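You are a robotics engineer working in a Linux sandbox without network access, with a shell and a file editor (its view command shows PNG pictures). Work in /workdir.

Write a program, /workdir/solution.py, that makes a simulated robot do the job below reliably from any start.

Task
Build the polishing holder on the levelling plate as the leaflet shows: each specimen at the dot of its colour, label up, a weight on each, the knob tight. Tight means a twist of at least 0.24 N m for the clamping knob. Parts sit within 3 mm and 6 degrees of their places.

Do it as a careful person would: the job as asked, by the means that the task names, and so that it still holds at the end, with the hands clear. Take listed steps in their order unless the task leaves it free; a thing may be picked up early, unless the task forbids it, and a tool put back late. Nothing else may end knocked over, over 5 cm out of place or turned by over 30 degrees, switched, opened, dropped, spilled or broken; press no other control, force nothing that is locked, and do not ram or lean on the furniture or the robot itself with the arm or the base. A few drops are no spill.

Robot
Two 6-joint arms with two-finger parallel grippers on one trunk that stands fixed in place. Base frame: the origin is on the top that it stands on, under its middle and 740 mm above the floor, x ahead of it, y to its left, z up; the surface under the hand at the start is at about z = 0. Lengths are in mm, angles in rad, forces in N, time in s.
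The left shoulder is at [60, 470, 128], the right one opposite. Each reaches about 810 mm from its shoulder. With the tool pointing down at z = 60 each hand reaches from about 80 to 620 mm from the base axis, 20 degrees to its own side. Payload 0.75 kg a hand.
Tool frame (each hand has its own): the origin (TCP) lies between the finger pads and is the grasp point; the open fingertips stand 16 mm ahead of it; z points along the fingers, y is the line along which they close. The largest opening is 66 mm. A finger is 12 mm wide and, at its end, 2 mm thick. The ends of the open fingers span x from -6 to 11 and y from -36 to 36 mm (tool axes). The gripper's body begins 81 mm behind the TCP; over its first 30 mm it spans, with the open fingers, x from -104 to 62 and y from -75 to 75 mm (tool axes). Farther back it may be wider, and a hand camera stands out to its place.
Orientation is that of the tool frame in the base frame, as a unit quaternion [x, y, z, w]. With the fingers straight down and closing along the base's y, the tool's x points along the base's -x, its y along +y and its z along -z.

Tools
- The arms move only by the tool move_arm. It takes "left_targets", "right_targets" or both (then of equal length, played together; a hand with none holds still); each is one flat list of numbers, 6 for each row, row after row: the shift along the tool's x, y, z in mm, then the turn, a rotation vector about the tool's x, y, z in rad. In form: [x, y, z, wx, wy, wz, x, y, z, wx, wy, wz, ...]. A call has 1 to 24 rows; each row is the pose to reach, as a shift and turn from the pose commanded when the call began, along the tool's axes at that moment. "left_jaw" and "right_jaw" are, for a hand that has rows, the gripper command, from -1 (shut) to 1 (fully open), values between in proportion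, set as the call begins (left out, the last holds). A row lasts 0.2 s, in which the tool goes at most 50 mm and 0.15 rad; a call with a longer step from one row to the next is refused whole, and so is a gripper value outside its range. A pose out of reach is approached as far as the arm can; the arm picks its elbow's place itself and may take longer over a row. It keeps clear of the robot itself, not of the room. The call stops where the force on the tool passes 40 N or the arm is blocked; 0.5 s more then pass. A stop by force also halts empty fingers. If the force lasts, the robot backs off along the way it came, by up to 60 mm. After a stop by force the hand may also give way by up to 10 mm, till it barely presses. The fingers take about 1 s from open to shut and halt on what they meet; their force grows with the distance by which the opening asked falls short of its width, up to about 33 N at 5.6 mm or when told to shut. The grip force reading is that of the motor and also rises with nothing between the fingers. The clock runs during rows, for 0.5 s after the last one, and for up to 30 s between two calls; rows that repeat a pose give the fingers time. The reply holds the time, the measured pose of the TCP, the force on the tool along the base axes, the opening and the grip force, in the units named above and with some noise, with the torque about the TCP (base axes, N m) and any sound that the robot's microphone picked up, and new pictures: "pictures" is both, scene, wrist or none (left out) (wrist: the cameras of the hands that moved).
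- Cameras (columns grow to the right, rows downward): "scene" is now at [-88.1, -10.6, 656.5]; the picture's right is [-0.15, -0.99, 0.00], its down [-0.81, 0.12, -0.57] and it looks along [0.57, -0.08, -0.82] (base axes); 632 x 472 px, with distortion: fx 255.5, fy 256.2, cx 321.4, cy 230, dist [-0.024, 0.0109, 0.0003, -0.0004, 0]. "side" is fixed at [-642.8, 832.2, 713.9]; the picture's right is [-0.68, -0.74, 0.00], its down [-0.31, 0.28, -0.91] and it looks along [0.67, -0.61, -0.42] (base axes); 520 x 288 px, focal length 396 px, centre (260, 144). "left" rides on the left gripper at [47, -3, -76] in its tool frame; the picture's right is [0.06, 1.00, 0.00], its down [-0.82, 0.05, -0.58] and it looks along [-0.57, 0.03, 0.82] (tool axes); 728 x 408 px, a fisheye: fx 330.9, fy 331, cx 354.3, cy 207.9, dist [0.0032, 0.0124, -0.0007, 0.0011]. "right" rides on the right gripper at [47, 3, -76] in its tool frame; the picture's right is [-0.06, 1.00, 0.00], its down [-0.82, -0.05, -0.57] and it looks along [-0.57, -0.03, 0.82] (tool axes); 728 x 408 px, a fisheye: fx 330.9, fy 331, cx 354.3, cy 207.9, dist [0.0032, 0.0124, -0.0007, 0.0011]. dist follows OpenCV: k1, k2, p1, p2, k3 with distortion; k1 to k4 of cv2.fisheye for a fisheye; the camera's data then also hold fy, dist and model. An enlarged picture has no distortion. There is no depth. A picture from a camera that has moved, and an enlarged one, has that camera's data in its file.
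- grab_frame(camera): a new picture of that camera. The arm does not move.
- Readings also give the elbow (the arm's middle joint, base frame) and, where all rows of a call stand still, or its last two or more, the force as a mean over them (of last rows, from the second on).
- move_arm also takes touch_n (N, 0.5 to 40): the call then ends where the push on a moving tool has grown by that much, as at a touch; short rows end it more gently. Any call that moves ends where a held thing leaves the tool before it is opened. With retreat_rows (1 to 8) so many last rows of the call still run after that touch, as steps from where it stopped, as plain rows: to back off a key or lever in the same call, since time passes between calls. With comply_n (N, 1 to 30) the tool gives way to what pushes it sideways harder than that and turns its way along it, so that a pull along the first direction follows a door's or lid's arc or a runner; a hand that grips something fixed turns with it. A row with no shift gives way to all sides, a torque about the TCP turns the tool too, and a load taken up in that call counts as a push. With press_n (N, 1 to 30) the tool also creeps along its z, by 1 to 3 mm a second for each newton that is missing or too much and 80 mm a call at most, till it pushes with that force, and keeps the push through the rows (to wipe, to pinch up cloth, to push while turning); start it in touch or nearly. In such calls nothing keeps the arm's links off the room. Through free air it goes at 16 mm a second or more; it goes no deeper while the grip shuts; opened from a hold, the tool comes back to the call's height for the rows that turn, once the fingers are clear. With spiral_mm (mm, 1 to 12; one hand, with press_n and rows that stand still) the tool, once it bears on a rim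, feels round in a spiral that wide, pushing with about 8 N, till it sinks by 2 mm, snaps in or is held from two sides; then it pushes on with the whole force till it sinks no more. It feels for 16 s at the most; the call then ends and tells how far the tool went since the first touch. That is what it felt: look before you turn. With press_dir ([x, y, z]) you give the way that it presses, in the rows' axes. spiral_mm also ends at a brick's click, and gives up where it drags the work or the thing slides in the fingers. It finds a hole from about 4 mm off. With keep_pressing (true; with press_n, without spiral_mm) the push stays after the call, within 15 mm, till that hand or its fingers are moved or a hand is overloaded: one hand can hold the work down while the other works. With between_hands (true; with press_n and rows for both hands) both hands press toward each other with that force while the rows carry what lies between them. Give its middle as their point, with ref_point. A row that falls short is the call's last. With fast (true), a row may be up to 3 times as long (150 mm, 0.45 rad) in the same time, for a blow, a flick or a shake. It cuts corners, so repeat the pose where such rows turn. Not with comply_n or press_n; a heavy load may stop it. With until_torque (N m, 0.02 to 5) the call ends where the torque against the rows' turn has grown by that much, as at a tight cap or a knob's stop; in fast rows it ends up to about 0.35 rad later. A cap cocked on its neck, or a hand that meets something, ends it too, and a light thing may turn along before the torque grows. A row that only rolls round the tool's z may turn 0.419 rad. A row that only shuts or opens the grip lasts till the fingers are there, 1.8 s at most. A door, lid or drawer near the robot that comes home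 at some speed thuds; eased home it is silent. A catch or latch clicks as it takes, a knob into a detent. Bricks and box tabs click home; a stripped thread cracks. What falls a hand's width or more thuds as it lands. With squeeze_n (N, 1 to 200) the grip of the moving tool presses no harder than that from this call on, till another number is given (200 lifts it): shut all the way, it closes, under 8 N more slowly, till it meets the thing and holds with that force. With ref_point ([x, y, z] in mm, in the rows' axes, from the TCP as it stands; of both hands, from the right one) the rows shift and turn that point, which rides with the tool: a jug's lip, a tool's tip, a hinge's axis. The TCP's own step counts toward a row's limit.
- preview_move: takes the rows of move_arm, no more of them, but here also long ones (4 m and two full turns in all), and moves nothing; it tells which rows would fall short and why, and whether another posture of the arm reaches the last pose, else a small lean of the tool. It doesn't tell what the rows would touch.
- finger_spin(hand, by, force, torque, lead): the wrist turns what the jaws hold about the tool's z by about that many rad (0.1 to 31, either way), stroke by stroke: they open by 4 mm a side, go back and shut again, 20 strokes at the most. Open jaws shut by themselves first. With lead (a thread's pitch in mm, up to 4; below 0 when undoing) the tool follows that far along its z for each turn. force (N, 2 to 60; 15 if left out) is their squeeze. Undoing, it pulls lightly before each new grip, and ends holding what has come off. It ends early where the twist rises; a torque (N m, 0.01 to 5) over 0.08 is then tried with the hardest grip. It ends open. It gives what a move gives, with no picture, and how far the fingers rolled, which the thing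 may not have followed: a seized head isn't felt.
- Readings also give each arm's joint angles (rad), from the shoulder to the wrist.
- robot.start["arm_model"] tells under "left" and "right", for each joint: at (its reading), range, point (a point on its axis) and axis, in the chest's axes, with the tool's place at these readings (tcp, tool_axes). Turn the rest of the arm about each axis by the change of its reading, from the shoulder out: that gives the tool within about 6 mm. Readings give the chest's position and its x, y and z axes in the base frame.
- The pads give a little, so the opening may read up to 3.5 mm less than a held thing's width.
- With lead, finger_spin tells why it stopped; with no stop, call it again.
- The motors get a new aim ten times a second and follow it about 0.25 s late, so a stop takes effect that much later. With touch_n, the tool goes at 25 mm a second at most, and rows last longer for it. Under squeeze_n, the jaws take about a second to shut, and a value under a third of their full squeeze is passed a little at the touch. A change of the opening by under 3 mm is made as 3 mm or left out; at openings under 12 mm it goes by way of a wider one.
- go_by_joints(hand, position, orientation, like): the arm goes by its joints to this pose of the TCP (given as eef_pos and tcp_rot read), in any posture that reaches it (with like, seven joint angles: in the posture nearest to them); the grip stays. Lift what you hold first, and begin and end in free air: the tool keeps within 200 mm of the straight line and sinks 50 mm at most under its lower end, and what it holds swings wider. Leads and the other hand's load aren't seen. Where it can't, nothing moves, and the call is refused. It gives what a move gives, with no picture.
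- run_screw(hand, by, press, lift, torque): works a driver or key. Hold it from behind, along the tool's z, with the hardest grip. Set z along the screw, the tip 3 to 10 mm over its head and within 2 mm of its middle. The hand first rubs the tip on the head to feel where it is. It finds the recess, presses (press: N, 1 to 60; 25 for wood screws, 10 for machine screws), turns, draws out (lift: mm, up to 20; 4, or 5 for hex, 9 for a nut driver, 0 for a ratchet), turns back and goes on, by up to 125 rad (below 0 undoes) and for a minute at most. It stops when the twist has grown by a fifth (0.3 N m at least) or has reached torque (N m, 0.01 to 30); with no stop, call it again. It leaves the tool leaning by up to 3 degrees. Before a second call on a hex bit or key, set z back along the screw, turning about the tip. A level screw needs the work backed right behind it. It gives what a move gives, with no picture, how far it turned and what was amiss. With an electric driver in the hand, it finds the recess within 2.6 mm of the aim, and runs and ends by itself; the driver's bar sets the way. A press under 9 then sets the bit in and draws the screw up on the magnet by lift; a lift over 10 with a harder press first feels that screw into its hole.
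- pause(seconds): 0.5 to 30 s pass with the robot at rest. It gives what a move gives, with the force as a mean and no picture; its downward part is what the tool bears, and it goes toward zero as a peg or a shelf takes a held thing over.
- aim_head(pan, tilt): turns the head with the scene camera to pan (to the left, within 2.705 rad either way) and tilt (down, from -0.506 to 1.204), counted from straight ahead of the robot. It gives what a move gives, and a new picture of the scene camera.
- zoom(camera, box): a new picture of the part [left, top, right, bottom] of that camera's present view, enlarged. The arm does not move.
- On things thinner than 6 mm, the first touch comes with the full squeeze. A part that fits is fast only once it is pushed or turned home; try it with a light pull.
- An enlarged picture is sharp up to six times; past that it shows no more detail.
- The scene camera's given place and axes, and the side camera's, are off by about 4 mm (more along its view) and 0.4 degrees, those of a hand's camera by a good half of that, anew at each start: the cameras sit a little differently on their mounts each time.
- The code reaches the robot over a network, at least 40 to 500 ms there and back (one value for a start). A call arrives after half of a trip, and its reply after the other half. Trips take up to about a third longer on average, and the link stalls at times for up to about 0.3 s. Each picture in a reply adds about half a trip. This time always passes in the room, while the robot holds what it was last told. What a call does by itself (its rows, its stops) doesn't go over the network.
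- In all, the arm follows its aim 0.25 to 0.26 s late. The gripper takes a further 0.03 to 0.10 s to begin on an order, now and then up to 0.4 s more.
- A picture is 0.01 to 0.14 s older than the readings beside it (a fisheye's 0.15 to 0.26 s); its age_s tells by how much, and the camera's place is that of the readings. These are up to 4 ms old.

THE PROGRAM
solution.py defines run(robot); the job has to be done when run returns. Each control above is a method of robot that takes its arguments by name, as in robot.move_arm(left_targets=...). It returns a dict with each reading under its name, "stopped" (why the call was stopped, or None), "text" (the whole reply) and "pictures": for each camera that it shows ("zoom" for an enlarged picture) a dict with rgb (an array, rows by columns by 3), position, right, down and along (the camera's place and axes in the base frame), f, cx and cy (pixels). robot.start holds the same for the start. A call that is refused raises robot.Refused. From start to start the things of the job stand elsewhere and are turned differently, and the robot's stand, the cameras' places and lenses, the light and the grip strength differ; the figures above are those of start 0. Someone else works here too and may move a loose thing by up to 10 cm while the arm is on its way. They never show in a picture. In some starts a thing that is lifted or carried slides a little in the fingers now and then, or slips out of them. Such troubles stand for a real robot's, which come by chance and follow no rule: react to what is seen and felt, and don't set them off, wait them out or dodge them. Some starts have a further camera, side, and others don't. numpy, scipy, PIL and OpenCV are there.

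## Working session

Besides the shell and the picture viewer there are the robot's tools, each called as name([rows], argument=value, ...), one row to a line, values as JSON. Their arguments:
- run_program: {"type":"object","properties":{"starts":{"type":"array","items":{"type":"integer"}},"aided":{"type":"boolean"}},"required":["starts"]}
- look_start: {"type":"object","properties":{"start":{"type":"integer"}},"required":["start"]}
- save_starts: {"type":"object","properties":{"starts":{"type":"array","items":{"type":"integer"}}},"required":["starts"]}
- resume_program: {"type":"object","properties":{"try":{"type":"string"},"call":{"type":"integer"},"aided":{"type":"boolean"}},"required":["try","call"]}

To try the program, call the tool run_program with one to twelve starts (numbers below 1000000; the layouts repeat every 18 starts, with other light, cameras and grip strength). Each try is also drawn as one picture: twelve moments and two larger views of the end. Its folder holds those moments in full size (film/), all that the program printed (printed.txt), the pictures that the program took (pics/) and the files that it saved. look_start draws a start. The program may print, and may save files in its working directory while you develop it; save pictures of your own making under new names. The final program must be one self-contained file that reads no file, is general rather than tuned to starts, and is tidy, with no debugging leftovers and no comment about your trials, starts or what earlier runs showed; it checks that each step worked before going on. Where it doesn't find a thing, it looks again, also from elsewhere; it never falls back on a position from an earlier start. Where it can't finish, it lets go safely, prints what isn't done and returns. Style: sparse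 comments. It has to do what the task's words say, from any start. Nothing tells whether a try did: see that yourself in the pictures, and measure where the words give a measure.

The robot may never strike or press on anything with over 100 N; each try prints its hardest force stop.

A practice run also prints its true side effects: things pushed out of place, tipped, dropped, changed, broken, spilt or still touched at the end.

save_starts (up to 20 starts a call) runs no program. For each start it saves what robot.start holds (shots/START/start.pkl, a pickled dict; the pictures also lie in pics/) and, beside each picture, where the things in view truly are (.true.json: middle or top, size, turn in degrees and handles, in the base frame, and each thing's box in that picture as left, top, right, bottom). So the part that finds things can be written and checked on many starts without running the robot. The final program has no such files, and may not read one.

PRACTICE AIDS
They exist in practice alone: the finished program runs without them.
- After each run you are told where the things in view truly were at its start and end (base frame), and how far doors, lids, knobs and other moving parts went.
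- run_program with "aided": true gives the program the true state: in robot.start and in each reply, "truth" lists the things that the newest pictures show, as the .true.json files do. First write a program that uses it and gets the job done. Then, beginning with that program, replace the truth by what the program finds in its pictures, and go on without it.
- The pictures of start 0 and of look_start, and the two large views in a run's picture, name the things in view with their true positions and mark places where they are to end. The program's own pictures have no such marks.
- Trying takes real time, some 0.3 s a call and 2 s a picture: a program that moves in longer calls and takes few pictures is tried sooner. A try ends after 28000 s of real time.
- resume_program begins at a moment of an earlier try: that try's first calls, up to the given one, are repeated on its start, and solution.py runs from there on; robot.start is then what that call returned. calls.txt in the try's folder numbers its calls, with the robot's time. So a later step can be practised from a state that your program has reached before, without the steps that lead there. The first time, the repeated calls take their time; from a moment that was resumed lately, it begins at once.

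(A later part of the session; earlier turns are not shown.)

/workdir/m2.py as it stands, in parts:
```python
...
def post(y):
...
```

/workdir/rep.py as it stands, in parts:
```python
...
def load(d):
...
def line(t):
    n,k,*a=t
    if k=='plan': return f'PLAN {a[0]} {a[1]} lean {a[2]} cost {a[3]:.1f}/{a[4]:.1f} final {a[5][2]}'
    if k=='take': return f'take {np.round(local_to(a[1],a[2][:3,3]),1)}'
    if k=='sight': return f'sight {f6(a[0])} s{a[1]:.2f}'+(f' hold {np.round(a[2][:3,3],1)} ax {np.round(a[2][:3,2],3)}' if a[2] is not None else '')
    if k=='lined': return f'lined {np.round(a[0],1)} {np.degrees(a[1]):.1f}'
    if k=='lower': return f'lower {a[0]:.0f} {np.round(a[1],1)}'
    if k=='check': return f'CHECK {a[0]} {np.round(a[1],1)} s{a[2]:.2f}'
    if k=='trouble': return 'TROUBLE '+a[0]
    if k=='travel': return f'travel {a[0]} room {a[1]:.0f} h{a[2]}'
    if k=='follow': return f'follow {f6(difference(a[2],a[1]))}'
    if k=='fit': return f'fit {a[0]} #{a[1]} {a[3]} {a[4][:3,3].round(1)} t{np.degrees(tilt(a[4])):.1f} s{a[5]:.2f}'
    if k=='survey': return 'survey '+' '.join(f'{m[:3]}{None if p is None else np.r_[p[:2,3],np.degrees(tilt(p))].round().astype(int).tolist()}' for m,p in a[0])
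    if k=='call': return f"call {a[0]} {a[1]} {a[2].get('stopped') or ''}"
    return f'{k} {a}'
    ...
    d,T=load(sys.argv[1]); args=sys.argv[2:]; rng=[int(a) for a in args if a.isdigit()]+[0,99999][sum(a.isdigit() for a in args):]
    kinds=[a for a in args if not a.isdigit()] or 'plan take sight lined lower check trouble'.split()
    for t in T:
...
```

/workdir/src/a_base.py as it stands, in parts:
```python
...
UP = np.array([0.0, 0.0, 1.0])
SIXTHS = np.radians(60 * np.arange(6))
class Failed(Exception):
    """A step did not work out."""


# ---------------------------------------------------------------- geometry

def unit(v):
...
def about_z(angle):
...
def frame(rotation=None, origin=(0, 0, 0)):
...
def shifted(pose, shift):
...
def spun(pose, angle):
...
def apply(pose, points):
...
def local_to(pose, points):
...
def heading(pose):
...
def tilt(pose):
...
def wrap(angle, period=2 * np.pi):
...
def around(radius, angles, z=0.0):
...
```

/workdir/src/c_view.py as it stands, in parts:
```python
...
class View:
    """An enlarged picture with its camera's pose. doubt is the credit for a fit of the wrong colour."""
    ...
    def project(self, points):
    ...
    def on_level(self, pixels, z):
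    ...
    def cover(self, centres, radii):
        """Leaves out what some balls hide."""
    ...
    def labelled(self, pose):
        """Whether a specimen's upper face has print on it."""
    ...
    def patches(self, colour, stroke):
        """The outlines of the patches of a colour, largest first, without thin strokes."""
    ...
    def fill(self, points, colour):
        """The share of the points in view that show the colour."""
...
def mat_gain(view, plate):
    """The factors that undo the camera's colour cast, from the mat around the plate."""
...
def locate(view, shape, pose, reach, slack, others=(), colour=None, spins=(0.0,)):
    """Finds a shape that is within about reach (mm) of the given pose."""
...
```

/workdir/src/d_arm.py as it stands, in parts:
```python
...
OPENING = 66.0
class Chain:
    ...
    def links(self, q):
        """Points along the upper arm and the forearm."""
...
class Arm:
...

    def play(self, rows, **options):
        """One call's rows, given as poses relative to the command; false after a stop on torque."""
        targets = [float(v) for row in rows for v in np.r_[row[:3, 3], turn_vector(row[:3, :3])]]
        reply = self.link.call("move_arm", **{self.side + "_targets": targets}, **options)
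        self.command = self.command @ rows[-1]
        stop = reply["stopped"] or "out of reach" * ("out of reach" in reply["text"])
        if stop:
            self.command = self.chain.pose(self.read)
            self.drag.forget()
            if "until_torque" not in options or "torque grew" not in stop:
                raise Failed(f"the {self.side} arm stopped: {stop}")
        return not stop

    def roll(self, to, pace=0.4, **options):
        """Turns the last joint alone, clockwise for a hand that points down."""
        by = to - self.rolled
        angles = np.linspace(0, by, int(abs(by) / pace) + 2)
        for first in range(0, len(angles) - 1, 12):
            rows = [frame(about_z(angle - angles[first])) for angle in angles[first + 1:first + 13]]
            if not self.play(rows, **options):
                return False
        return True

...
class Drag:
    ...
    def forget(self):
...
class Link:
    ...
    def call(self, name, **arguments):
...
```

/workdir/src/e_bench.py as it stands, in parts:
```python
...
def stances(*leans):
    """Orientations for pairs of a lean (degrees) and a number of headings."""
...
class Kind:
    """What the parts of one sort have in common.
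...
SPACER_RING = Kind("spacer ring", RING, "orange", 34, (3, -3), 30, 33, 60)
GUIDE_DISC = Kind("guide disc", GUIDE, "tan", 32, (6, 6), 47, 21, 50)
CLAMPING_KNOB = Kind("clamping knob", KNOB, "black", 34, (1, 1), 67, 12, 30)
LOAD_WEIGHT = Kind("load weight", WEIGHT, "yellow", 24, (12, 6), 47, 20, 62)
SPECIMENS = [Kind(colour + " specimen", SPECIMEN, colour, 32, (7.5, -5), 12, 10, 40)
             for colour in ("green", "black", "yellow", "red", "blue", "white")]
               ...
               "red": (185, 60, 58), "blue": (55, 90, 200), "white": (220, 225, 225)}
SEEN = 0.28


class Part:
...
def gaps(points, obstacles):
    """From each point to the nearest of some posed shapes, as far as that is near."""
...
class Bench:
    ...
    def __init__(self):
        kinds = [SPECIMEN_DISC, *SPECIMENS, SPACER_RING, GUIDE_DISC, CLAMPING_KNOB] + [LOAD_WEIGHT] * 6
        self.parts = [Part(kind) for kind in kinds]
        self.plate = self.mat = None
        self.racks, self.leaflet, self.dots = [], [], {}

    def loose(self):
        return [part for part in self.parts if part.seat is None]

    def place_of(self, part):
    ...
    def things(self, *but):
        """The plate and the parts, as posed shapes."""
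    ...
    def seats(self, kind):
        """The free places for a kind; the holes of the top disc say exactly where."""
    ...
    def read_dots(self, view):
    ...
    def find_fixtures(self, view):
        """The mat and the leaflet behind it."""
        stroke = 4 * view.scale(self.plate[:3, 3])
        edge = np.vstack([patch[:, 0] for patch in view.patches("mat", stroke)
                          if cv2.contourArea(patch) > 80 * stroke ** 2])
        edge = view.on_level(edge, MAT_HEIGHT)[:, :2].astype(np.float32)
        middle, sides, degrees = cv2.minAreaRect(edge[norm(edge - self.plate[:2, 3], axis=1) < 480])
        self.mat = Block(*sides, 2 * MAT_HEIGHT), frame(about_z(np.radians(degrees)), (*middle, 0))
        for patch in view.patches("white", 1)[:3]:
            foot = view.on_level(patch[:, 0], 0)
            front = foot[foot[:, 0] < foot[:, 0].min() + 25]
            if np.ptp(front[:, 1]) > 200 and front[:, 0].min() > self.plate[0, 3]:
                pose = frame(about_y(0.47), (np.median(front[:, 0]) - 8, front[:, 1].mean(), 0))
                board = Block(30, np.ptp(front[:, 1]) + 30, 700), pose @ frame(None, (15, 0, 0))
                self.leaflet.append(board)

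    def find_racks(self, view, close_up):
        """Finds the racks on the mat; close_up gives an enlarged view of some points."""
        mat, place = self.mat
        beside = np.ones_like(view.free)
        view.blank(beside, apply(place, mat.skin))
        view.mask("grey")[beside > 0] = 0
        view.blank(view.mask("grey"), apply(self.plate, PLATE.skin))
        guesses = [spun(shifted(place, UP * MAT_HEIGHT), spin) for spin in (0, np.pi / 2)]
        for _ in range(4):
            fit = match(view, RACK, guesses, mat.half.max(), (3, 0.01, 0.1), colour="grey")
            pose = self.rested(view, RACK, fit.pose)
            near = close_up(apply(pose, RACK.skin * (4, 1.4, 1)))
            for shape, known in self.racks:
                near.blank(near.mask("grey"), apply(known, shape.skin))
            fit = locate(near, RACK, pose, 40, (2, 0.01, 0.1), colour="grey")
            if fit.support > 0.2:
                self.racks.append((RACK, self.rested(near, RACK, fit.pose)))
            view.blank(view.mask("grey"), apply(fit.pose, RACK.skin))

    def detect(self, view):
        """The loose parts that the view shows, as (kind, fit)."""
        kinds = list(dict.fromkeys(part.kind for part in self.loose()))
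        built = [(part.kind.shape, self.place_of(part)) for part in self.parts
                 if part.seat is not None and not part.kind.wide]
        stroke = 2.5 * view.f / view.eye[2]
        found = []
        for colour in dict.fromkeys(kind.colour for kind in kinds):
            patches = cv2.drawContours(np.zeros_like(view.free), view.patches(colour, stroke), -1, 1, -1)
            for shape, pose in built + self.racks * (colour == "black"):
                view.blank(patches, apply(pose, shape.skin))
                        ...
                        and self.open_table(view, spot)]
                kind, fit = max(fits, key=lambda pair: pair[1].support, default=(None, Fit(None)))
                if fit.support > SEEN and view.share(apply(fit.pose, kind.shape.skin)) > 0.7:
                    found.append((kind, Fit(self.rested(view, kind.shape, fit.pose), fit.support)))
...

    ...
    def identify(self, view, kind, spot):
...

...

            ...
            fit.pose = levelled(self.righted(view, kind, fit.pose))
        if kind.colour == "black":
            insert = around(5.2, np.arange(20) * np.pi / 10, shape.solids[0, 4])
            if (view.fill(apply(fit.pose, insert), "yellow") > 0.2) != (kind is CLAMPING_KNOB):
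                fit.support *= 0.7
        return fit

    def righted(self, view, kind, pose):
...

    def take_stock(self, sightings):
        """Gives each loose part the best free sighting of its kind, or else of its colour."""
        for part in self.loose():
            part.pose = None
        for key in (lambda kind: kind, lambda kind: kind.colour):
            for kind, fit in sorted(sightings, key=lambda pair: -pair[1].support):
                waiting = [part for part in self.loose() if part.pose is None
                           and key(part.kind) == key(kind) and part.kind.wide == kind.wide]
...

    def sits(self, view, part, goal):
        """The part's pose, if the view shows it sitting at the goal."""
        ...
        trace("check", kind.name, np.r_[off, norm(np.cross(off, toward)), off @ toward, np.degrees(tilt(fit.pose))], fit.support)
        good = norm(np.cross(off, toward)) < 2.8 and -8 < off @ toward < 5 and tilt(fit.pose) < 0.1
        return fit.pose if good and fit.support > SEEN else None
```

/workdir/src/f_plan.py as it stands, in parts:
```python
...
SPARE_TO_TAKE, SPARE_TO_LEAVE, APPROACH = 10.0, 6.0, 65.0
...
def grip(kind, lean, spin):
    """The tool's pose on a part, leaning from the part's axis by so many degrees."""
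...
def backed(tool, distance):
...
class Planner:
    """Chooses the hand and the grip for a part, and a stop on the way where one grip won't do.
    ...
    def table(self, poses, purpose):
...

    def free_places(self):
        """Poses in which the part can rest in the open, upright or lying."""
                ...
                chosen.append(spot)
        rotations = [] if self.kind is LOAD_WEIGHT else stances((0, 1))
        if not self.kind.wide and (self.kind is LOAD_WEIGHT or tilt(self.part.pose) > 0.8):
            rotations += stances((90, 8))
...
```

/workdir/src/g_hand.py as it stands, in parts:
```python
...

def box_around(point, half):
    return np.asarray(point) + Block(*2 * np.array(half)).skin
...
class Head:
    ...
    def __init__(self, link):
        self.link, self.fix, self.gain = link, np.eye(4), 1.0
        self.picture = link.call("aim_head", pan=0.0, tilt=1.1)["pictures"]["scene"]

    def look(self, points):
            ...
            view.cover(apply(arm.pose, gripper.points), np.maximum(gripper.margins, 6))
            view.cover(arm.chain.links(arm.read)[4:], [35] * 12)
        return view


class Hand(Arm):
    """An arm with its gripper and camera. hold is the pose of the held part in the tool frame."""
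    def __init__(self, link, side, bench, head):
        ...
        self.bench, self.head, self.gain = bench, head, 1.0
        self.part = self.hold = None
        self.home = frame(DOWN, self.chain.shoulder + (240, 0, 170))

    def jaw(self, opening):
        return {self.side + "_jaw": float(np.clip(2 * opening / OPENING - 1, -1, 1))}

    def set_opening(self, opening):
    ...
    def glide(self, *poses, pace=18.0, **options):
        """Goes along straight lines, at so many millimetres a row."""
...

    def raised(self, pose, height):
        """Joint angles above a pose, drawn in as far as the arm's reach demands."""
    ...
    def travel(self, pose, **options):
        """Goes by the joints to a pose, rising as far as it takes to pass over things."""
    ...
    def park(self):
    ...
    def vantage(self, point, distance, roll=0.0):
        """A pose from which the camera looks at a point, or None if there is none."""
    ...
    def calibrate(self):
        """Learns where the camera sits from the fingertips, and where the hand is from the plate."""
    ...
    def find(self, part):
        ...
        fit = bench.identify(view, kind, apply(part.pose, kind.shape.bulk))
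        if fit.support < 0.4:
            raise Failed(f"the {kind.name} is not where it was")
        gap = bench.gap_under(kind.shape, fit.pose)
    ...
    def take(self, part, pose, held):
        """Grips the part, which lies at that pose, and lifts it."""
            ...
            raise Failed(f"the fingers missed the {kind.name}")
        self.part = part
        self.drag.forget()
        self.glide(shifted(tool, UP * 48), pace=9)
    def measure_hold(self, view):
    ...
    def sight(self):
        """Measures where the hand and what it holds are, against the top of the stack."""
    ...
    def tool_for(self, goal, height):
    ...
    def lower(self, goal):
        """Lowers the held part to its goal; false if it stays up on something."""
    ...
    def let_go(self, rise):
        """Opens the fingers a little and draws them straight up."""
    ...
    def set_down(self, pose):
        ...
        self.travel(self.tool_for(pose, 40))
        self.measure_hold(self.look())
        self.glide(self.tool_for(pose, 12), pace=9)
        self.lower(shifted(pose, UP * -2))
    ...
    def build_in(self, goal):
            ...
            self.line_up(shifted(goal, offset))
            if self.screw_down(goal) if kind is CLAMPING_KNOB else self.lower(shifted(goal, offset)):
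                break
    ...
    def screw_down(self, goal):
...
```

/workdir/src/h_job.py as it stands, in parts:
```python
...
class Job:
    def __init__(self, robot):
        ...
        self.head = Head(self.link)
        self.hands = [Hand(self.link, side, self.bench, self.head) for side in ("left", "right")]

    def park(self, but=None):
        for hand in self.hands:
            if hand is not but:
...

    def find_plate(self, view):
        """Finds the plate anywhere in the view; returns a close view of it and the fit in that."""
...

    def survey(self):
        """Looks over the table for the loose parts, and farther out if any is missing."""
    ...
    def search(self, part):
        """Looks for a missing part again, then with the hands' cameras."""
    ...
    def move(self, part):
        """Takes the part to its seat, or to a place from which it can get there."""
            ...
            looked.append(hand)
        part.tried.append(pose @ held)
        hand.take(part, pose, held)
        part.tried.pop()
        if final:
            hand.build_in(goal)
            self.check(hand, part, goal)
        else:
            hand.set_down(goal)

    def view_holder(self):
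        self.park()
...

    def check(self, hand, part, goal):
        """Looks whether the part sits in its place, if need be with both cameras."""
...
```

```bash
cd /workdir && python3 - <<'EOF'
def sub(f, a, b, n=1):
    s=open(f).read(); assert s.count(a)==n, (f, a, s.count(a)); open(f,'w').write(s.replace(a,b))
sub('src/d_arm.py','''    def roll(self, to, pace=0.4, **options):
        """Turns the last joint alone, clockwise for a hand that points down."""
        by = to - self.rolled
        angles = np.linspace(0, by, int(abs(by) / pace) + 2)
        for first in range(0, len(angles) - 1, 12):
            rows = [frame(about_z(angle - angles[first])) for angle in angles[first + 1:first + 13]]
''','''    def roll(self, by, pace=0.4, **options):
        """Turns the last joint alone, clockwise for a hand that points down."""
        angles = np.r_[np.linspace(0, by, int(abs(by) / pace) + 2), by]
        for first in range(0, len(angles) - 1, 24):
            rows = [frame(about_z(angle - angles[first])) for angle in angles[first + 1:first + 25]]
''')

# bench
sub('src/e_bench.py','''CLAMPING_KNOB = Kind("clamping knob", KNOB, "black", 34, (1, 1), 67, 12, 30)''',
'''CLAMPING_KNOB = Kind("clamping knob", KNOB, "black", 34, (1, 1), 74.5, 4.5, 25)''')
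sub('src/e_bench.py','''SEEN = 0.28
''','''SEEN = 0.28
KNOB_HOME = 67.0
''')
sub('src/e_bench.py','''        self.racks, self.leaflet, self.dots = [], [], {}

    def loose(self):
        return [part for part in self.parts if part.seat is None]
''','''        self.racks, self.leaflet, self.dots, self.let_downs = [], [], {}, []
        self.guide, self.knob = self.parts[8:10]

    def loose(self):
        return [part for part in self.parts if part.seat is None]

    def exposed(self):
        """The small parts that are built in and not covered yet."""
        parts = self.parts[1:8] if self.guide.seat is None else self.parts[9:]
        return [part for part in parts if part.seat is not None]
''')
sub('src/e_bench.py','''                kind, fit = max(fits, key=lambda pair: pair[1].support, default=(None, Fit(None)))
''','''                for kind, fit in fits if colour == "black" else ():
                    insert = apply(fit.pose, around(5.2, np.arange(20) * np.pi / 10, kind.shape.level))
                    fit.support *= 1 if (view.fill(insert, "yellow") > 0.2) == (kind is CLAMPING_KNOB) else 0.7
                kind, fit = max(fits, key=lambda pair: pair[1].support, default=(None, Fit(None)))
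''')
sub('src/e_bench.py','''        if kind.colour == "black":
            insert = around(5.2, np.arange(20) * np.pi / 10, shape.solids[0, 4])
            if (view.fill(apply(fit.pose, insert), "yellow") > 0.2) != (kind is CLAMPING_KNOB):
                fit.support *= 0.7
        return fit
''','''        return fit
''')
sub('src/e_bench.py','''    def take_stock(self, sightings):
        """Gives each loose part the best free sighting of its kind, or else of its colour."""
        for part in self.loose():
            part.pose = None
        for key in (lambda kind: kind, lambda kind: kind.colour):
            for kind, fit in sorted(sightings, key=lambda pair: -pair[1].support):
''','''    def credit(self, fit):
        """A sighting counts less far from the mat, and where an earlier one came to nothing."""
        spot = fit.pose[:3, 3]
        let_downs = sum(norm(spot - other) < 25 for other in self.let_downs)
        return fit.support - 0.001 * gaps(spot[None], [self.mat])[0] - 0.1 * let_downs

    def take_stock(self, sightings):
        """Gives each loose part the best free sighting of its kind, or else of its colour."""
        for part in self.loose():
            part.pose = None
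        sightings = sorted((pair for pair in sightings if self.credit(pair[1]) > 0.18),
                           key=lambda pair: -self.credit(pair[1]))
        for key in (lambda kind: kind, lambda kind: kind.colour):
            for kind, fit in sightings:
''')
sub('src/e_bench.py','''        good = norm(np.cross(off, toward)) < 2.8 and -8 < off @ toward < 5 and tilt(fit.pose) < 0.1
        return fit.pose if good and fit.support > SEEN else None
''','''        good = norm(np.cross(off, toward)) < 2.8 and -8 < off @ toward < 5 and tilt(fit.pose) < 0.1
        if good and fit.support > SEEN and (kind not in SPECIMENS or view.labelled(fit.pose)):
            return fit.pose
        return None

    def seat(self, part, goal, seen):
        """Notes the part as built in; a disc has some play on the post."""
        askew = wrap(heading(seen) - heading(self.plate), np.pi / 3) * part.kind.wide
        part.seat = frame(about_z(askew), local_to(self.plate, goal[:3, 3]))
''')

# hand
f='src/g_hand.py'
sub(f,'''        self.link, self.fix, self.gain = link, np.eye(4), 1.0
        self.picture = link.call("aim_head", pan=0.0, tilt=1.1)["pictures"]["scene"]
''','''        self.link, self.fix, self.gain, self.picture = link, np.eye(4), 1.0, None

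    def aim(self, pan, down):
        self.picture = self.link.call("aim_head", pan=pan, tilt=down)["pictures"]["scene"]
''')
sub(f,'''            view.cover(arm.chain.links(arm.read)[4:], [35] * 12)
        return view
''','''            view.cover(arm.chain.links(arm.read)[4:], [35] * 12)
            if arm.part and arm.pose[2, 3] > 250:
                view.cover([(arm.pose @ arm.hold)[:3, 3]], [arm.part.kind.shape.size + 8])
        return view
''')
sub(f,'''        self.part = self.hold = None
        self.home''','''        self.part = self.hold = self.way = None
        self.spread = OPENING
        self.home''')
sub(f,'''    def jaw(self, opening):
        return''','''    def play(self, rows, **options):
        done = super().play(rows, **options)
        if self.part and self.width < self.part.kind.width - 8:
            raise Failed(f"the {self.part.kind.name} has slipped from the fingers")
        return done

    def jaw(self, opening):
        self.spread = opening or self.spread
        return''')
sub(f,'''    def raised(self, pose, height):''','''    def settle(self, tool):
        """Goes to a pose for a grip, and corrects till it is there."""
        for _ in range(4):
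            if (abs(local_to(tool, self.pose[:3, 3])) < (1.8, 1.2, 1.6)).all():
                break
            self.glide(tool, pace=9)

    def raised(self, pose, height):''')
sub(f,'''        if fit.support < 0.4:
            raise Failed(f"the {kind.name} is not where it was")''','''        if fit.support < 0.35:
            raise Failed(f"the {kind.name} is not where it was")''')
sub(f,'''        for _ in range(4):
            if (abs(local_to(tool, self.pose[:3, 3])) < (1.8, 1.2, 1.6)).all():
                break
            self.glide(tool)
        trace("take"''','''        self.settle(tool)
        trace("take"''')
sub(f,'''        self.measure_hold(self.look())
        self.glide(self.tool_for(pose, 12), pace=9)''','''        with suppress(Failed):
            self.measure_hold(self.look())
        self.glide(self.tool_for(pose, 12), pace=9)''')
s=open(f).read()
s=s[:s.index('            if self.screw_down(goal) if kind')]+'''            if self.lower(shifted(goal, offset)):
                break
        else:
            raise Failed(f"the {kind.name} does not go in")
        if kind is CLAMPING_KNOB:
            self.stroke()
        self.let_go(max(kind.hover, 45))
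        part.pose = goal

    def stroke(self):
        """Turns the gripped knob as far as the wrist goes; true once it is tight."""
        for _ in range(6):
            if self.rolled > STROKE - 0.1 or self.roll(STROKE - self.rolled, 0.12, until_torque=0.12):
                self.idling.append(self.twist)
                return False
            for _ in range(9):
                self.roll(0.04)
                trace("twist", self.twist, np.median(self.idling), self.rolled)
                if self.twist > np.median(self.idling) + TIGHT:
                    return True
        raise Failed("the clamping knob turns unevenly")

    def tighten(self):
        """Runs the knob down stroke by stroke, and looks at its height after each."""
        bench, knob, held = self.bench, self.bench.knob, grip(CLAMPING_KNOB, 0, 0)
        opening, tight = CLAMPING_KNOB.width + SPARE_TO_TAKE, False

        def tool():
            place = bench.place_of(knob)
            return spun(place, heading(self.pose @ inv(held)) - heading(place)) @ held

        self.travel(backed(tool(), 30), **self.jaw(opening))
        for _ in range(12):
            if not tight:
                self.roll(-STROKE - self.rolled)
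            place = bench.place_of(knob)
            fit = locate(self.sight(), KNOB, place, 6, (4, 0.05, 0.05), bench.things(knob))
            *off, height = local_to(bench.plate, fit.pose[:3, 3])
            trace("knob", np.r_[off, height - KNOB_HOME], fit.support, self.twist)
            if fit.support < SEEN or norm(off) > 3.5:
                raise Failed("the clamping knob is not on its stud")
            knob.seat = frame(None, UP * max(height, KNOB_HOME))
            if tight:
                break
            self.settle(tool())
            self.set_opening(0)
            tight = self.stroke()
            self.set_opening(opening)
        self.glide(shifted(self.pose, UP * 45), pace=10)
        if not tight or height > KNOB_HOME + 2.5:
            raise Failed("the clamping knob does not come down tight")
'''
s=s.replace('''        self.spread = OPENING
''','''        self.spread, self.idling = OPENING, [0.06]
''').replace('''def box_around(point, half):''','''STROKE = 2.6
TIGHT = 0.33


def box_around(point, half):''')
open(f,'w').write(s)

# job
f='src/h_job.py'
s=open(f).read()
s=s.replace('''        self.hands = [Hand(self.link, side, self.bench, self.head) for side in ("left", "right")]
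''','''        self.hands = [Hand(self.link, side, self.bench, self.head) for side in ("left", "right")]
        self.ready = self.tight = False
        self.last_hand = self.last_part = None
''')
a=s.index('    def find_plate(self, view):'); b=s.index('    def survey(self):')
s=s[:a]+'''    def find_plate(self):
        """Returns a close view of the plate, its fit in that, and where that puts it on the mat."""
        self.park()
        for pan, down in ((0.0, 1.1), (0.25, 0.95), (-0.25, 0.95)):
            if pan or self.head.picture is None:
                self.head.aim(pan, down)
            view = self.head.look(box_around((300, 0, 0), (300, 520, 0)))
            guesses = [frame(None, (x, 0, PLATE_HEIGHT)) for x in range(120, 480, 20)]
            fits = [match(view, PLATE, [guess], 350, (10, 0.02, 1)) for guess in guesses]
            fits = [fit for fit in fits if abs(fit.pose[2, 3] - PLATE_HEIGHT) < 25]
            for fit in sorted(fits, key=lambda fit: -fit.support)[:4]:
                near = self.head.look(box_around(fit.pose[:3, 3], (125, 125, 10)))
                fit = locate(near, PLATE, fit.pose, 20, (15, 0.05, 0.2), spins=SIXTHS / 6)
                if fit.support > 0.4:
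                    middle = near.on_level(near.project(fit.pose[:3, 3]), PLATE_HEIGHT)
                    return near, fit, frame(about_z(heading(fit.pose)), middle)
        raise Failed("the levelling plate is not seen")

    def get_bearings(self):
        """The plate lies level on the mat; that sets the scene camera right, and then the arms."""
        bench, head = self.bench, self.head
        near, fit, bench.plate = self.find_plate()
        head.fix = head.fix @ inv(near.pose) @ bench.plate @ inv(fit.pose) @ near.pose
        head.gain = near.gain = mat_gain(near, fit.pose)
        near.place(bench.plate @ inv(fit.pose) @ near.pose)
        bench.read_dots(near)
        view = head.look(box_around(bench.plate[:3, 3] + (90, 0, 0), (270, 440, 20)))
        bench.find_fixtures(view)
        bench.find_racks(view, head.look)
        self.survey()
        for hand in self.hands[::-1]:
            self.park(but=hand)
            hand.calibrate()
        self.ready = True

'''+s[b:]
s=s.replace('''        part.tried.append(pose @ held)
        hand.take(part, pose, held)
        part.tried.pop()
        if final:
            hand.build_in(goal)
            self.check(hand, part, goal)
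        else:
            hand.set_down(goal)
''','''        part.tried.append(pose @ held)
        self.last_hand, hand.way = hand, way
        hand.take(part, pose, held)
        if final:
            hand.build_in(goal)
            self.check(hand, part, goal)
        else:
            hand.set_down(goal)
        part.tried.pop()
''')
s=s[:s.index('    def check(self, hand, part, goal):')]+'''    def view_holder_closely(self):
        for hand in self.hands:
            pose = hand.vantage(self.bench.plate[:3, 3] + 30 * UP, 210)
            if pose is not None:
                self.park(but=hand)
                hand.travel(pose, **hand.jaw(OPENING))
                return hand.sight()
        raise Failed("the holder is out of reach")

    def check(self, hand, part, goal):
        """Looks whether the part sits in its place, if need be with both cameras."""
        bench, kind = self.bench, part.kind
        pose = None if kind.wide else bench.sits(hand.sight(), part, goal)
        if pose is None:
            pose = bench.sits(self.view_holder(), part, goal)
        if pose is None:
            raise Failed(f"the {kind.name} does not sit right")
        bench.seat(part, goal, pose)

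    def audit(self):
        """Looks whether the uncovered parts still sit; those that don't count as loose again."""
        bench = self.bench
        amiss = [part for part in bench.exposed() if not (part is bench.knob and self.tight)]
        for look in (self.view_holder, self.view_holder_closely):
            if amiss:
                view = look()
                amiss = [part for part in amiss if bench.sits(view, part, bench.place_of(part)) is None]
        for part in amiss:
            part.seat = part.pose = None
        return not amiss

    def put_down(self, hand):
        """Sets what the hand holds on a free place, or else back where it was."""
        planner = Planner([hand], self.bench, hand.part)
        tables = [planner.table([pose], "stop") for pose in planner.free_places(upright=True)]
        options = [table[hand.way] for table in tables if hand.way in table]
        hand.set_down(min(options, key=lambda option: option[0], default=(0, hand.taken_from))[1])

    def draw_back(self):
        """Raises the hands; one that has lost its part opens first."""
        for hand in self.hands:
            if hand.part and hand.width < hand.part.kind.width - 8:
                hand.part = None
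            if not hand.part and hand.width < hand.spread - 3:
                hand.set_opening(hand.spread)
            if hand.pose[2, 3] < 170:
                hand.glide(shifted(hand.pose, UP * min(190 - hand.pose[2, 3], 70)), pace=10)

    def recover(self):
        """Frees the hands and looks at everything anew."""
        bench, part = self.bench, self.last_part
        self.draw_back()
        if not self.ready:
            return
        pose = self.find_plate()[2]
        askew = wrap(heading(pose) - heading(bench.plate), np.pi / 3)
        trace("plate", (pose - bench.plate)[:3, 3], askew)
        if norm((pose - bench.plate)[:3, 3]) > 2.5 or abs(askew) > 0.03:
            bench.plate = frame(about_z(heading(bench.plate) + askew), pose[:3, 3])
        self.audit()
        if part is not None and part.seat is None and all(hand.part is None for hand in self.hands):
            view = self.view_holder()
            for goal in bench.seats(part.kind):
                seen = bench.sits(view, part, goal)
                if seen is not None:
                    bench.seat(part, goal, seen)
        self.survey()
        for hand in self.hands:
            if hand.part:
                self.put_down(hand)

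    def next_part(self):
        """The next part by the leaflet; of the weights, those that are not upright go first."""
        loose = self.bench.loose()
        alike = [part for part in loose if part.kind is loose[0].kind and part.pose is not None]
        return max(alike, key=lambda part: round(tilt(part.pose)), default=loose[0])

    def step(self):
        """Does what comes next; true when nothing is left."""
        bench = self.bench
        if not self.ready:
            self.get_bearings()
        elif bench.knob.seat is not None and not self.tight:
            self.park(but=self.last_hand)
            self.last_hand.tighten()
            self.tight = True
        else:
            part = self.last_part = self.next_part() if bench.loose() else None
            if (part is None or part.kind is SPACER_RING) and not self.audit():
                raise Failed("a part has left its place")
            if part is None:
                return True
            if part.pose is None:
                self.search(part)
            bench.let_downs.append(part.pose[:3, 3])
            self.move(part)
            bench.let_downs.pop()
        return False

    def finish(self):
        """Lets go, takes the hands away and tells what is left."""
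        for hand in self.hands:
            with suppress(*TROUBLES):
                self.draw_back()
                if hand.part:
                    self.put_down(hand)
        for hand in self.hands:
            with suppress(*TROUBLES):
                hand.park()
        left = [f"{part.kind.name} not in place" for part in self.bench.loose()]
        left += ["knob not tight"] * (not self.tight)
        print("Not done: " + ", ".join(left) if left else "The holder is built.")

    def run(self):
        troubles = 0
        for _ in range(80):
            try:
                if troubles:
                    self.recover()
                if self.step():
                    break
                troubles = 0
            except TROUBLES as trouble:
                print(f"Trouble: {trouble}")
                trace("trouble", repr(trouble), traceback.format_exc())
                troubles += 1
                if troubles == 8:
                    break
        self.finish()


def run(robot):
    Job(robot).run()
'''
open(f,'w').write(s)
sub('src/a_base.py','''    """A step did not work out."""
''','''    """A step did not work out."""


TROUBLES = Failed, ValueError, cv2.error
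''')
sub('src/g_hand.py','self.part = self.hold = self.way = None','self.part = self.hold = self.way = self.taken_from = None')
sub('src/g_hand.py','''        self.part = part
        self.drag.forget()''','''        self.part, self.taken_from = part, part.pose
        self.drag.forget()''')
sub('src/f_plan.py','''    def free_places(self):''','''    def free_places(self, upright=False):''')
sub('src/f_plan.py','''        rotations = [] if self.kind is LOAD_WEIGHT else stances((0, 1))
        if not self.kind.wide and (self.kind is LOAD_WEIGHT or tilt(self.part.pose) > 0.8):''','''        rotations = stances((0, 1)) * (upright or self.kind is not LOAD_WEIGHT)
        if not self.kind.wide and (upright or self.kind is LOAD_WEIGHT or tilt(self.part.pose) > 0.8):''')
sub('src/e_bench.py','''        for patch in view.patches("white", 1)[:3]:''','''        self.racks, self.leaflet = [], []
        for patch in view.patches("white", 1)[:3]:''')

sub('rep.py',"    if k=='travel'","    if k=='knob': return f'knob {np.round(a[0],1)} s{a[1]:.2f} tw {a[2]:.2f}'\n    if k=='twist': return f'twist {a[0]:.2f} idle {a[1]:.2f} at {a[2]:.2f}'\n    if k=='travel'")
sub('rep.py',"'plan take sight lined lower check trouble'","'plan take sight lined lower check trouble knob twist plate'")
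EOF
cat > src/z_trace.py <<'EOF'


import pickle, traceback, time, io, copy
TRACE = []
STATES = {}
COUNT = [0]
NAMES = {id(globals()[n]): n for n in "PLATE DISC GUIDE SPECIMEN RING KNOB WEIGHT RACK".split()}
def trace(*items):
    if items[0] == "call":
        COUNT[0] += 1
        r = items[3]
        a = {k: (v if not k.endswith("targets") else len(v) // 6) for k, v in items[2].items()}
        items = items[:2] + (a, {k: v for k, v in r.items() if k != "pictures"})
    TRACE.append((COUNT[0],) + items)
_match, _init = match, View.__init__
def match(view, shape, guesses, reach, slack, others=(), colour=None):
    fit = _match(view, shape, guesses, reach, slack, others, colour)
    import sys
    f = sys._getframe(1)
    while f.f_code.co_name in ("locate", "attempt", "<listcomp>"): f = f.f_back
    trace("fit", f.f_code.co_name, view.number, view.pose, NAMES.get(id(shape)) or 2 * shape.sides[1][0][1], fit.pose.copy(), fit.support,
          [(NAMES[id(s)], p) for s, p in others if id(s) in NAMES])
    return fit
def _numbered(self, *a, **k):
    self.number = COUNT[0]
    _init(self, *a, **k)
View.__init__ = _numbered
def _shared():
    d = {n: v for n, v in globals().items() if isinstance(v, (type, Kind, Shape, Block)) and not n.startswith("_")}
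    d.update({k.name: k for k in SPECIMENS})
    return d
def dump_state(job):
    ids = {id(v): n for n, v in _shared().items()}
    ids[id(job.link.robot)] = "robot"
    if job.head.picture: ids[id(job.head.picture["rgb"])] = "rgb"
    out = io.BytesIO()
    p = pickle.Pickler(out); p.persistent_id = lambda o: ids.get(id(o)); p.dump(job)
    STATES[COUNT[0]] = out.getvalue()
def load_state(data, robot):
    d = dict(_shared(), robot=robot, rgb=np.zeros((472, 632, 3), np.uint8))
    u = pickle.Unpickler(io.BytesIO(data)); u.persistent_load = d.get
    return u.load()
def _saving(name):
    plain = getattr(Job, name)
    def method(self):
        dump_state(self); trace("state", name)
        return plain(self)
    setattr(Job, name, method)
_saving("step"); _saving("recover")
RESUME = None
def run(robot):
    try:
        if RESUME:
            COUNT[0] = RESUME[0]
            job = load_state(RESUME[1], robot)
            if RESUME[2] == "recover": job.recover()
        else:
            job = Job(robot)
        job.run()
    except BaseException:
        print(traceback.format_exc()[-900:])
    pickle.dump(TRACE, open("trace.pkl", "wb"))
    pickle.dump(STATES, open("states.pkl", "wb"))
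EOF
cat > resume.py <<'EOF'
# resume.py RUN CALL [extra.py] : builds solution.py to go on from the last saved state at or before CALL
import sys,glob,pickle,os
d=glob.glob(f'/workdir/runs/{sys.argv[1]}*')[0]; S=pickle.load(open(d+'/states.pkl','rb')); T=pickle.load(open(d+'/trace.pkl','rb'))
n=max(k for k in S if k<=int(sys.argv[2])); what=[t[2] for t in T if t[1]=='state' and t[0]==n][-1]
open('/tmp/res.py','w').write(f'RESUME = ({n}, {S[n]!r}, {what!r})\n')
os.system('python3 /workdir/build.py /tmp/res.py '+' '.join(sys.argv[3:])); print(os.path.basename(d),'call',n,what)
EOF
python3 build.py && python3 -c "import solution"
```

```text
(no output)
```

run_program(starts=[4,0])

```text
start 4: the program ran to its end; ended at 1148 s after 854 calls; force stops 0; side effects: none; picture: runs/019_start4/film.png
truly, at the start (base frame, mm): specimen disc middle [253.0, 195.0, 20.0], turned -90.0 degrees; guide disc middle [462.0, 330.0, 19.0], turned 167.0 degrees; spacer ring middle [268.0, 376.0, 12.0], turned 8.0 degrees; green specimen middle [246.0, -228.0, 20.0], turned -56.0 degrees; load weight middle [320.0, -170.0, 32.0], turned -90.0 degrees; black specimen middle [195.0, -170.0, 20.0], turned -90.0 degrees; load weight middle [320.0, -240.0, 32.0], turned -90.0 degrees; yellow specimen middle [200.0, -357.0, 20.0], turned -163.0 degrees; load weight middle [320.0, -310.0, 32.0], turned -90.0 degrees; red specimen middle [254.0, -384.0, 20.0], turned 94.0 degrees; load weight middle [460.0, -199.0, 31.0], turned -154.0 degrees; blue specimen middle [195.0, -267.0, 20.0], turned -91.0 degrees; load weight middle [452.0, -292.0, 31.0], turned 68.0 degrees; white specimen middle [263.0, -140.0, 20.0], turned 106.0 degrees; load weight middle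 [466.0, -347.0, 31.0], turned 130.0 degrees; clamping knob middle [285.0, 325.0, 17.0], turned -90.0 degrees
truly, at the end (base frame, mm): specimen disc middle [270.0, -10.0, 32.0], turned -90.0 degrees; guide disc middle [270.0, -10.0, 67.0], turned 150.0 degrees; spacer ring middle [270.0, -11.0, 50.0], turned -54.0 degrees; green specimen middle [270.0, -66.0, 32.0], turned -44.0 degrees; load weight middle [210.0, -182.0, 31.0], turned 16.0 degrees; black specimen middle [320.0, -38.0, 32.0], turned -50.0 degrees; load weight middle [318.0, 17.0, 67.0], turned -6.0 degrees; yellow specimen middle [319.0, 18.0, 32.0], turned -47.0 degrees; load weight middle [221.0, 18.0, 67.0], turned -84.0 degrees; red specimen middle [270.0, 47.0, 32.0], turned -26.0 degrees; load weight middle [318.0, -39.0, 67.0], turned -123.0 degrees; blue specimen middle [221.0, 17.0, 32.0], turned -117.0 degrees; load weight middle [221.0, -39.0, 67.0], turned 111.0 degrees; white specimen middle [222.0, -39.0, 32.0], turned 130.0 degrees; load weight middle [270.0, -67.0, 67.0], turned 175.0 degrees; clamping knob middle [270.0, -10.0, 87.0], turned -143.0 degrees
Trouble: the holder is not where it was
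Trouble: the holder is not where it was
Trouble: the holder is not where it was
Trouble: the holder is not where it was
Trouble: the holder is not where it was
Trouble: the holder is not where it was
Trouble: the holder is not where it was
Trouble: the holder is not where it was
Trouble: the holder is not where it was
Trouble: the holder is not where it was
Trouble: the holder is not where it was
Trouble: the holder is not where it was
Not done: load weight not in place

start 0: the program ran to its end; ended at 737 s after 459 calls; force stops 0; side effects: none; picture: runs/019_start0/film.png
truly, at the start (base frame, mm): specimen disc middle [253.0, 95.0, 20.0], turned -90.0 degrees; guide disc middle [476.0, 194.0, 19.0], turned -10.0 degrees; spacer ring middle [187.0, 243.0, 14.0], turned 102.0 degrees; green specimen middle [241.0, -344.0, 20.0], turned -94.0 degrees; load weight middle [320.0, -270.0, 32.0], turned -90.0 degrees; black specimen middle [66.0, -125.0, 12.0], turned -125.0 degrees; load weight middle [320.0, -340.0, 32.0], turned -90.0 degrees; yellow specimen middle [94.0, -267.0, 12.0], turned -125.0 degrees; load weight middle [309.0, -462.0, 31.0], turned -19.0 degrees; red specimen middle [229.0, -463.0, 20.0], turned 69.0 degrees; load weight middle [369.0, -244.0, 32.0], turned 12.0 degrees; blue specimen middle [175.0, -323.0, 20.0], turned -101.0 degrees; load weight middle [380.0, -340.0, 32.0], turned -90.0 degrees; white specimen middle [258.0, -270.0, 20.0], turned -90.0 degrees; load weight middle [348.0, -408.0, 31.0], turned -169.0 degrees; clamping knob middle [291.0, 262.0, 17.0], turned 83.0 degrees
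truly, at the end (base frame, mm): specimen disc middle [270.0, -110.0, 32.0], turned -91.0 degrees; guide disc middle [271.0, -111.0, 67.0], turned -31.0 degrees; spacer ring middle [271.0, -111.0, 50.0], turned -29.0 degrees; green specimen middle [270.0, -167.0, 32.0], turned -73.0 degrees; load weight middle [222.0, -139.0, 67.0], turned -75.0 degrees; black specimen middle [319.0, -140.0, 32.0], turned -108.0 degrees; load weight middle [222.0, -83.0, 67.0], turned -81.0 degrees; yellow specimen middle [320.0, -83.0, 32.0], turned -49.0 degrees; load weight middle [270.0, -55.0, 67.0], turned -41.0 degrees; red specimen middle [272.0, -55.0, 32.0], turned 19.0 degrees; load weight middle [319.0, -140.0, 67.0], turned 50.0 degrees; blue specimen middle [222.0, -81.0, 32.0], turned -112.0 degrees; load weight middle [270.0, -168.0, 67.0], turned -38.0 degrees; white specimen middle [222.0, -138.0, 32.0], turned -70.0 degrees; load weight middle [320.0, -84.0, 67.0], turned -36.0 degrees; clamping knob middle [270.0, -111.0, 87.0], turned 33.0 degrees
Trouble: the holder is not where it was
The holder is built.
```

```bash
cd /workdir && export OMP_NUM_THREADS=1 && python3 rep.py 019_start4 228 560 plan take lined lower check trouble knob twist plate @sight | cut -c1-150
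```

```text
229 PLAN clamping knob left lean 0 cost 0.1/0.0 final True
232 take [-1.1 -0.2 -1.2]
236 fit sight #236 GUIDE [271.7 -13.6  65.3] t0.2 s0.76
238 fit sight #238 GUIDE [271.6 -12.9  66.7] t0.0 s0.79
245 lined [ 0.   0.5 11.9] 0.1
246 lower -2 [ 1.2 -1.2  5.4]
248 fit sight #248 GUIDE [271.6 -12.9  67.2] t0.0 s0.78
251 lined [0.4 0.1 9.7] 0.1
252 lower -2 [-0.3  0.7  0.8]
256 fit sight #256 GUIDE [271.6 -13.9  67. ] t0.4 s0.74
256 CHECK clamping knob [0.4 0.2 0.4 0.4 0.4 0.3] s0.84
259 fit sight #259 GUIDE [271.4 -13.2  66.8] t0.2 s0.71
259 knob [-0.2 -0.3  8.3] s0.69 tw -0.04
266 fit sight #266 GUIDE [271.7 -12.7  67.2] t0.1 s0.69
266 knob [-0.2 -0.2  6.8] s0.84 tw 0.01
273 fit sight #273 GUIDE [271.3 -12.7  66.7] t0.1 s0.73
273 knob [-0.2 -0.2  5.9] s0.78 tw -0.02
280 fit sight #280 GUIDE [271.7 -13.1  67.1] t0.0 s0.72
280 knob [-0.2 -0.3  4.9] s0.80 tw -0.02
287 fit sight #287 GUIDE [271.4 -13.   67.1] t0.0 s0.73
287 knob [-0.2 -0.2  3.8] s0.73 tw -0.01
293 fit sight #293 GUIDE [271.3 -12.9  67. ] t0.0 s0.72
293 knob [-0.2 -0.3  2.8] s0.78 tw -0.03
300 fit sight #300 GUIDE [271.9 -12.9  67.1] t0.0 s0.70
300 knob [-0.2 -0.3  1.7] s0.74 tw 0.01
306 twist 0.03 idle 0.05 at 1.63
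307 twist 0.37 idle 0.05 at 1.63
308 twist 0.38 idle 0.05 at 1.67
310 fit sight #310 GUIDE [271.7 -13.2  66.8] t0.3 s0.78
310 knob [0.9 0.1 1. ] s0.78 tw 0.01
311 PLAN load weight right lean 0 cost 0.0/0.0 final True
315 PLAN load weight right lean 0 cost 0.0/0.0 final True
319 take [ 1.2  0.  -0.4]
323 fit sight #323 GUIDE [271.5 -12.9  67.5] t0.2 s0.54
325 fit sight #325 GUIDE [272.1 -13.   66.7] t0.3 s0.52
331 lined [-0.2  0.  24.7] 0.3
332 lower 9 [-0.  -0.4  7.8]
333 lower -2 [-0.1 -0.3 -0.6]
336 fit sight #336 GUIDE [271.4 -12.9  67.1] t0.0 s0.51
336 CHECK load weight [ 0.3 -0.1 -1.2  0.4 -1.2  1. ] s0.71
336 PLAN load weight right lean 0 cost 0.0/0.0 final True
338 PLAN load weight right lean 0 cost 0.0/0.0 final True
342 take [ 0.5 -0.7 -0.3]
346 fit sight #346 GUIDE [271.2 -12.7  67.7] t0.1 s0.40
348 fit sight #348 GUIDE [271.6 -13.2  66.9] t0.0 s0.45
348 lined [-0.1  0.5 26.4] 0.3
349 lower 10 [ 0.7  1.  11.1]
350 lower -2 [ 1.2  1.1 -1.1]
353 fit sight #353 GUIDE [271.7 -12.8  67.1] t0.0 s0.40
353 CHECK load weight [ 0.1 -0.2 -0.2  0.3 -0.2  1.7] s0.76
353 PLAN load weight right lean 0 cost 0.0/0.0 final True
355 PLAN load weight right lean 0 cost 0.0/0.0 final True
359 take [-0.1  0.5 -0.5]
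363 fit sight #363 GUIDE [272.1 -13.8  67.2] t0.2 s0.38
365 fit sight #365 GUIDE [271.2 -13.3  66.9] t0.1 s0.37
367 lined [ 0.   0.3 25.9] 0.2
368 lower 10 [ 0.1  0.1 12.9]
369 lower -2 [-0.   0.1  0.4]
372 fit sight #372 GUIDE [271.8 -12.8  67.4] t0.2 s0.40
372 CHECK load weight [-0.2  0.4 -0.6  0.3 -0.7  1.6] s0.68
372 PLAN load weight right lean 0 cost 0.1/0.1 final True
374 PLAN load weight right lean 0 cost 0.0/0.0 final True
378 take [-0.5 -0.1  0.2]
382 fit sight #382 GUIDE [271.3 -13.1  65.2] t0.4 s0.30
384 fit sight #384 GUIDE [271.5 -12.8  66.8] t0.1 s0.40
385 lined [-0.2 -0.1 25.3] 0.2
386 lower 9 [-0.6  0.2 10.1]
387 lower -2 [-0.4 -0.1 -0.5]
390 fit sight #390 GUIDE [271.8 -13.1  67.3] t0.3 s0.33
390 CHECK load weight [ 0.1  0.7 -0.3  0.7 -0.5  1.5] s0.79
390 PLAN load weight right lean 12 cost 0.4/0.1 final True
392 PLAN load weight right lean 12 cost 0.4/0.1 final True
396 take [-0.6  0.6 -0.5]
401 fit sight #401 GUIDE [271.  -13.3  66.3] t0.4 s0.27
401 TROUBLE Failed('the holder is not where it was')
406 plate [array([-0.11,  0.1 ,  0.  ]), np.float64(-0.0013951825807392293)]
407 CHECK load weight [ 0.3 -0.8 -0.6  0.7 -0.8  0.8] s0.60
407 CHECK load weight [-0.1 -1.  -1.5  1.2 -1.3  1.7] s0.67
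407 CHECK load weight [-0.1 -1.  -0.5  1.1 -0.4  0.4] s0.61
407 CHECK load weight [ 1.4 -0.2 -0.1  1.2 -0.8  3.4] s0.78
425 lower -2 [-0.1 -0.2  1.4]
427 PLAN load weight right lean 12 cost 0.4/0.1 final True
429 PLAN load weight right lean 12 cost 0.4/0.1 final True
433 take [ 0.9 -0.6 -0.5]
437 fit sight #437 GUIDE [271.2 -13.   67.5] t0.5 s0.27
437 TROUBLE Failed('the holder is not where it was')
443 plate [array([-0.12,  0.11,  0.  ]), np.float64(-0.0013147426197744894)]
444 CHECK load weight [ 0.2 -0.8 -0.6  0.7 -0.7  0.8] s0.61
444 CHECK load weight [-0.1 -1.1 -1.5  1.3 -1.3  1.7] s0.66
444 CHECK load weight [-0.3 -1.  -0.4  1.1 -0.2  0.4] s0.61
444 CHECK load weight [ 1.4 -0.2 -0.1  1.2 -0.7  3.4] s0.77
462 lower -2 [0.1 2.1 2.5]
463 lower -2 [0.1 2.3 2.4]
465 PLAN load weight right lean 12 cost 0.4/0.1 final True
467 PLAN load weight right lean 12 cost 0.4/0.1 final True
470 take [0.9 0.8 0. ]
474 fit sight #474 GUIDE [271.3 -13.   67.1] t0.4 s0.27
474 TROUBLE Failed('the holder is not where it was')
479 plate [array([-0.13,  0.15,  0.  ]), np.float64(-0.0007510483750434727)]
480 CHECK load weight [ 0.2 -0.8 -0.6  0.7 -0.6  0.7] s0.60
480 CHECK load weight [-0.1 -1.  -1.5  1.2 -1.3  1.7] s0.67
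480 CHECK load weight [-0.2 -1.  -0.5  1.1 -0.3  0.4] s0.61
480 CHECK load weight [ 1.4 -0.2 -0.1  1.2 -0.7  3.4] s0.77
498 lower -1 [-0.1 -1.4  2.1]
499 lower -2 [-0.  -1.3  2.1]
501 PLAN load weight right lean 12 cost 0.4/0.1 final True
503 PLAN load weight right lean 12 cost 0.4/0.1 final True
507 take [ 0.2 -0.5  1.5]
512 fit sight #512 GUIDE [271.  -13.2  64. ] t0.2 s0.27
512 TROUBLE Failed('the holder is not where it was')
518 plate [array([-0.13,  0.15,  0.  ]), np.float64(-0.0007280541063559021)]
519 CHECK load weight [ 0.1 -0.7 -0.5  0.7 -0.5  0.8] s0.60
519 CHECK load weight [-0.1 -1.1 -1.5  1.2 -1.3  1.7] s0.67
519 CHECK load weight [-0.2 -1.  -0.5  1.1 -0.3  0.4] s0.61
519 CHECK load weight [ 1.4 -0.2 -0.1  1.2 -0.7  3.4] s0.77
537 lower -2 [0.2 2.5 2.3]
539 PLAN load weight right lean 12 cost 0.4/0.2 final True
541 PLAN load weight right lean 12 cost 0.4/0.1 final True
545 take [ 0.6 -0.3  0.3]
549 fit sight #549 GUIDE [271.  -13.3  67.6] t0.5 s0.29
551 fit sight #551 GUIDE [271.6 -13.2  67. ] t0.2 s0.32
556 lined [-0.4  0.4 26.2] 0.2
557 lower 10 [ 0.6 -0.  11.4]
558 lower -2 [ 0.5  0.1 -0.8]
```

```bash
cd /workdir && export OMP_NUM_THREADS=1 && python3 rep.py 019_start4 560 640 plan lined lower trouble @sight | cut -c1-150; python3 ov.py 019_start4 3 480 348 384 401 549 551 $(python3 rep.py 019_start4 565 640 @sight | head -1 | cut -d' ' -f1)
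```

```text
561 fit sight #561 GUIDE [271.9 -12.5  66.8] t0.1 s0.32
569 PLAN load weight right lean 12 cost 0.4/0.1 final True
571 PLAN load weight right lean 12 cost 0.4/0.1 final True
579 fit sight #579 GUIDE [272.  -11.4  65.8] t0.2 s0.32
581 fit sight #581 GUIDE [271.9 -13.9  66.8] t0.3 s0.28
581 TROUBLE Failed('the holder is not where it was')
605 lower -2 [1.9 3.4 3.9]
607 PLAN load weight right lean 12 cost 0.4/0.1 final True
609 PLAN load weight right lean 12 cost 0.4/0.1 final True
618 fit sight #618 GUIDE [272.  -13.3  66.4] t0.1 s0.26
618 TROUBLE Failed('the holder is not where it was')
```

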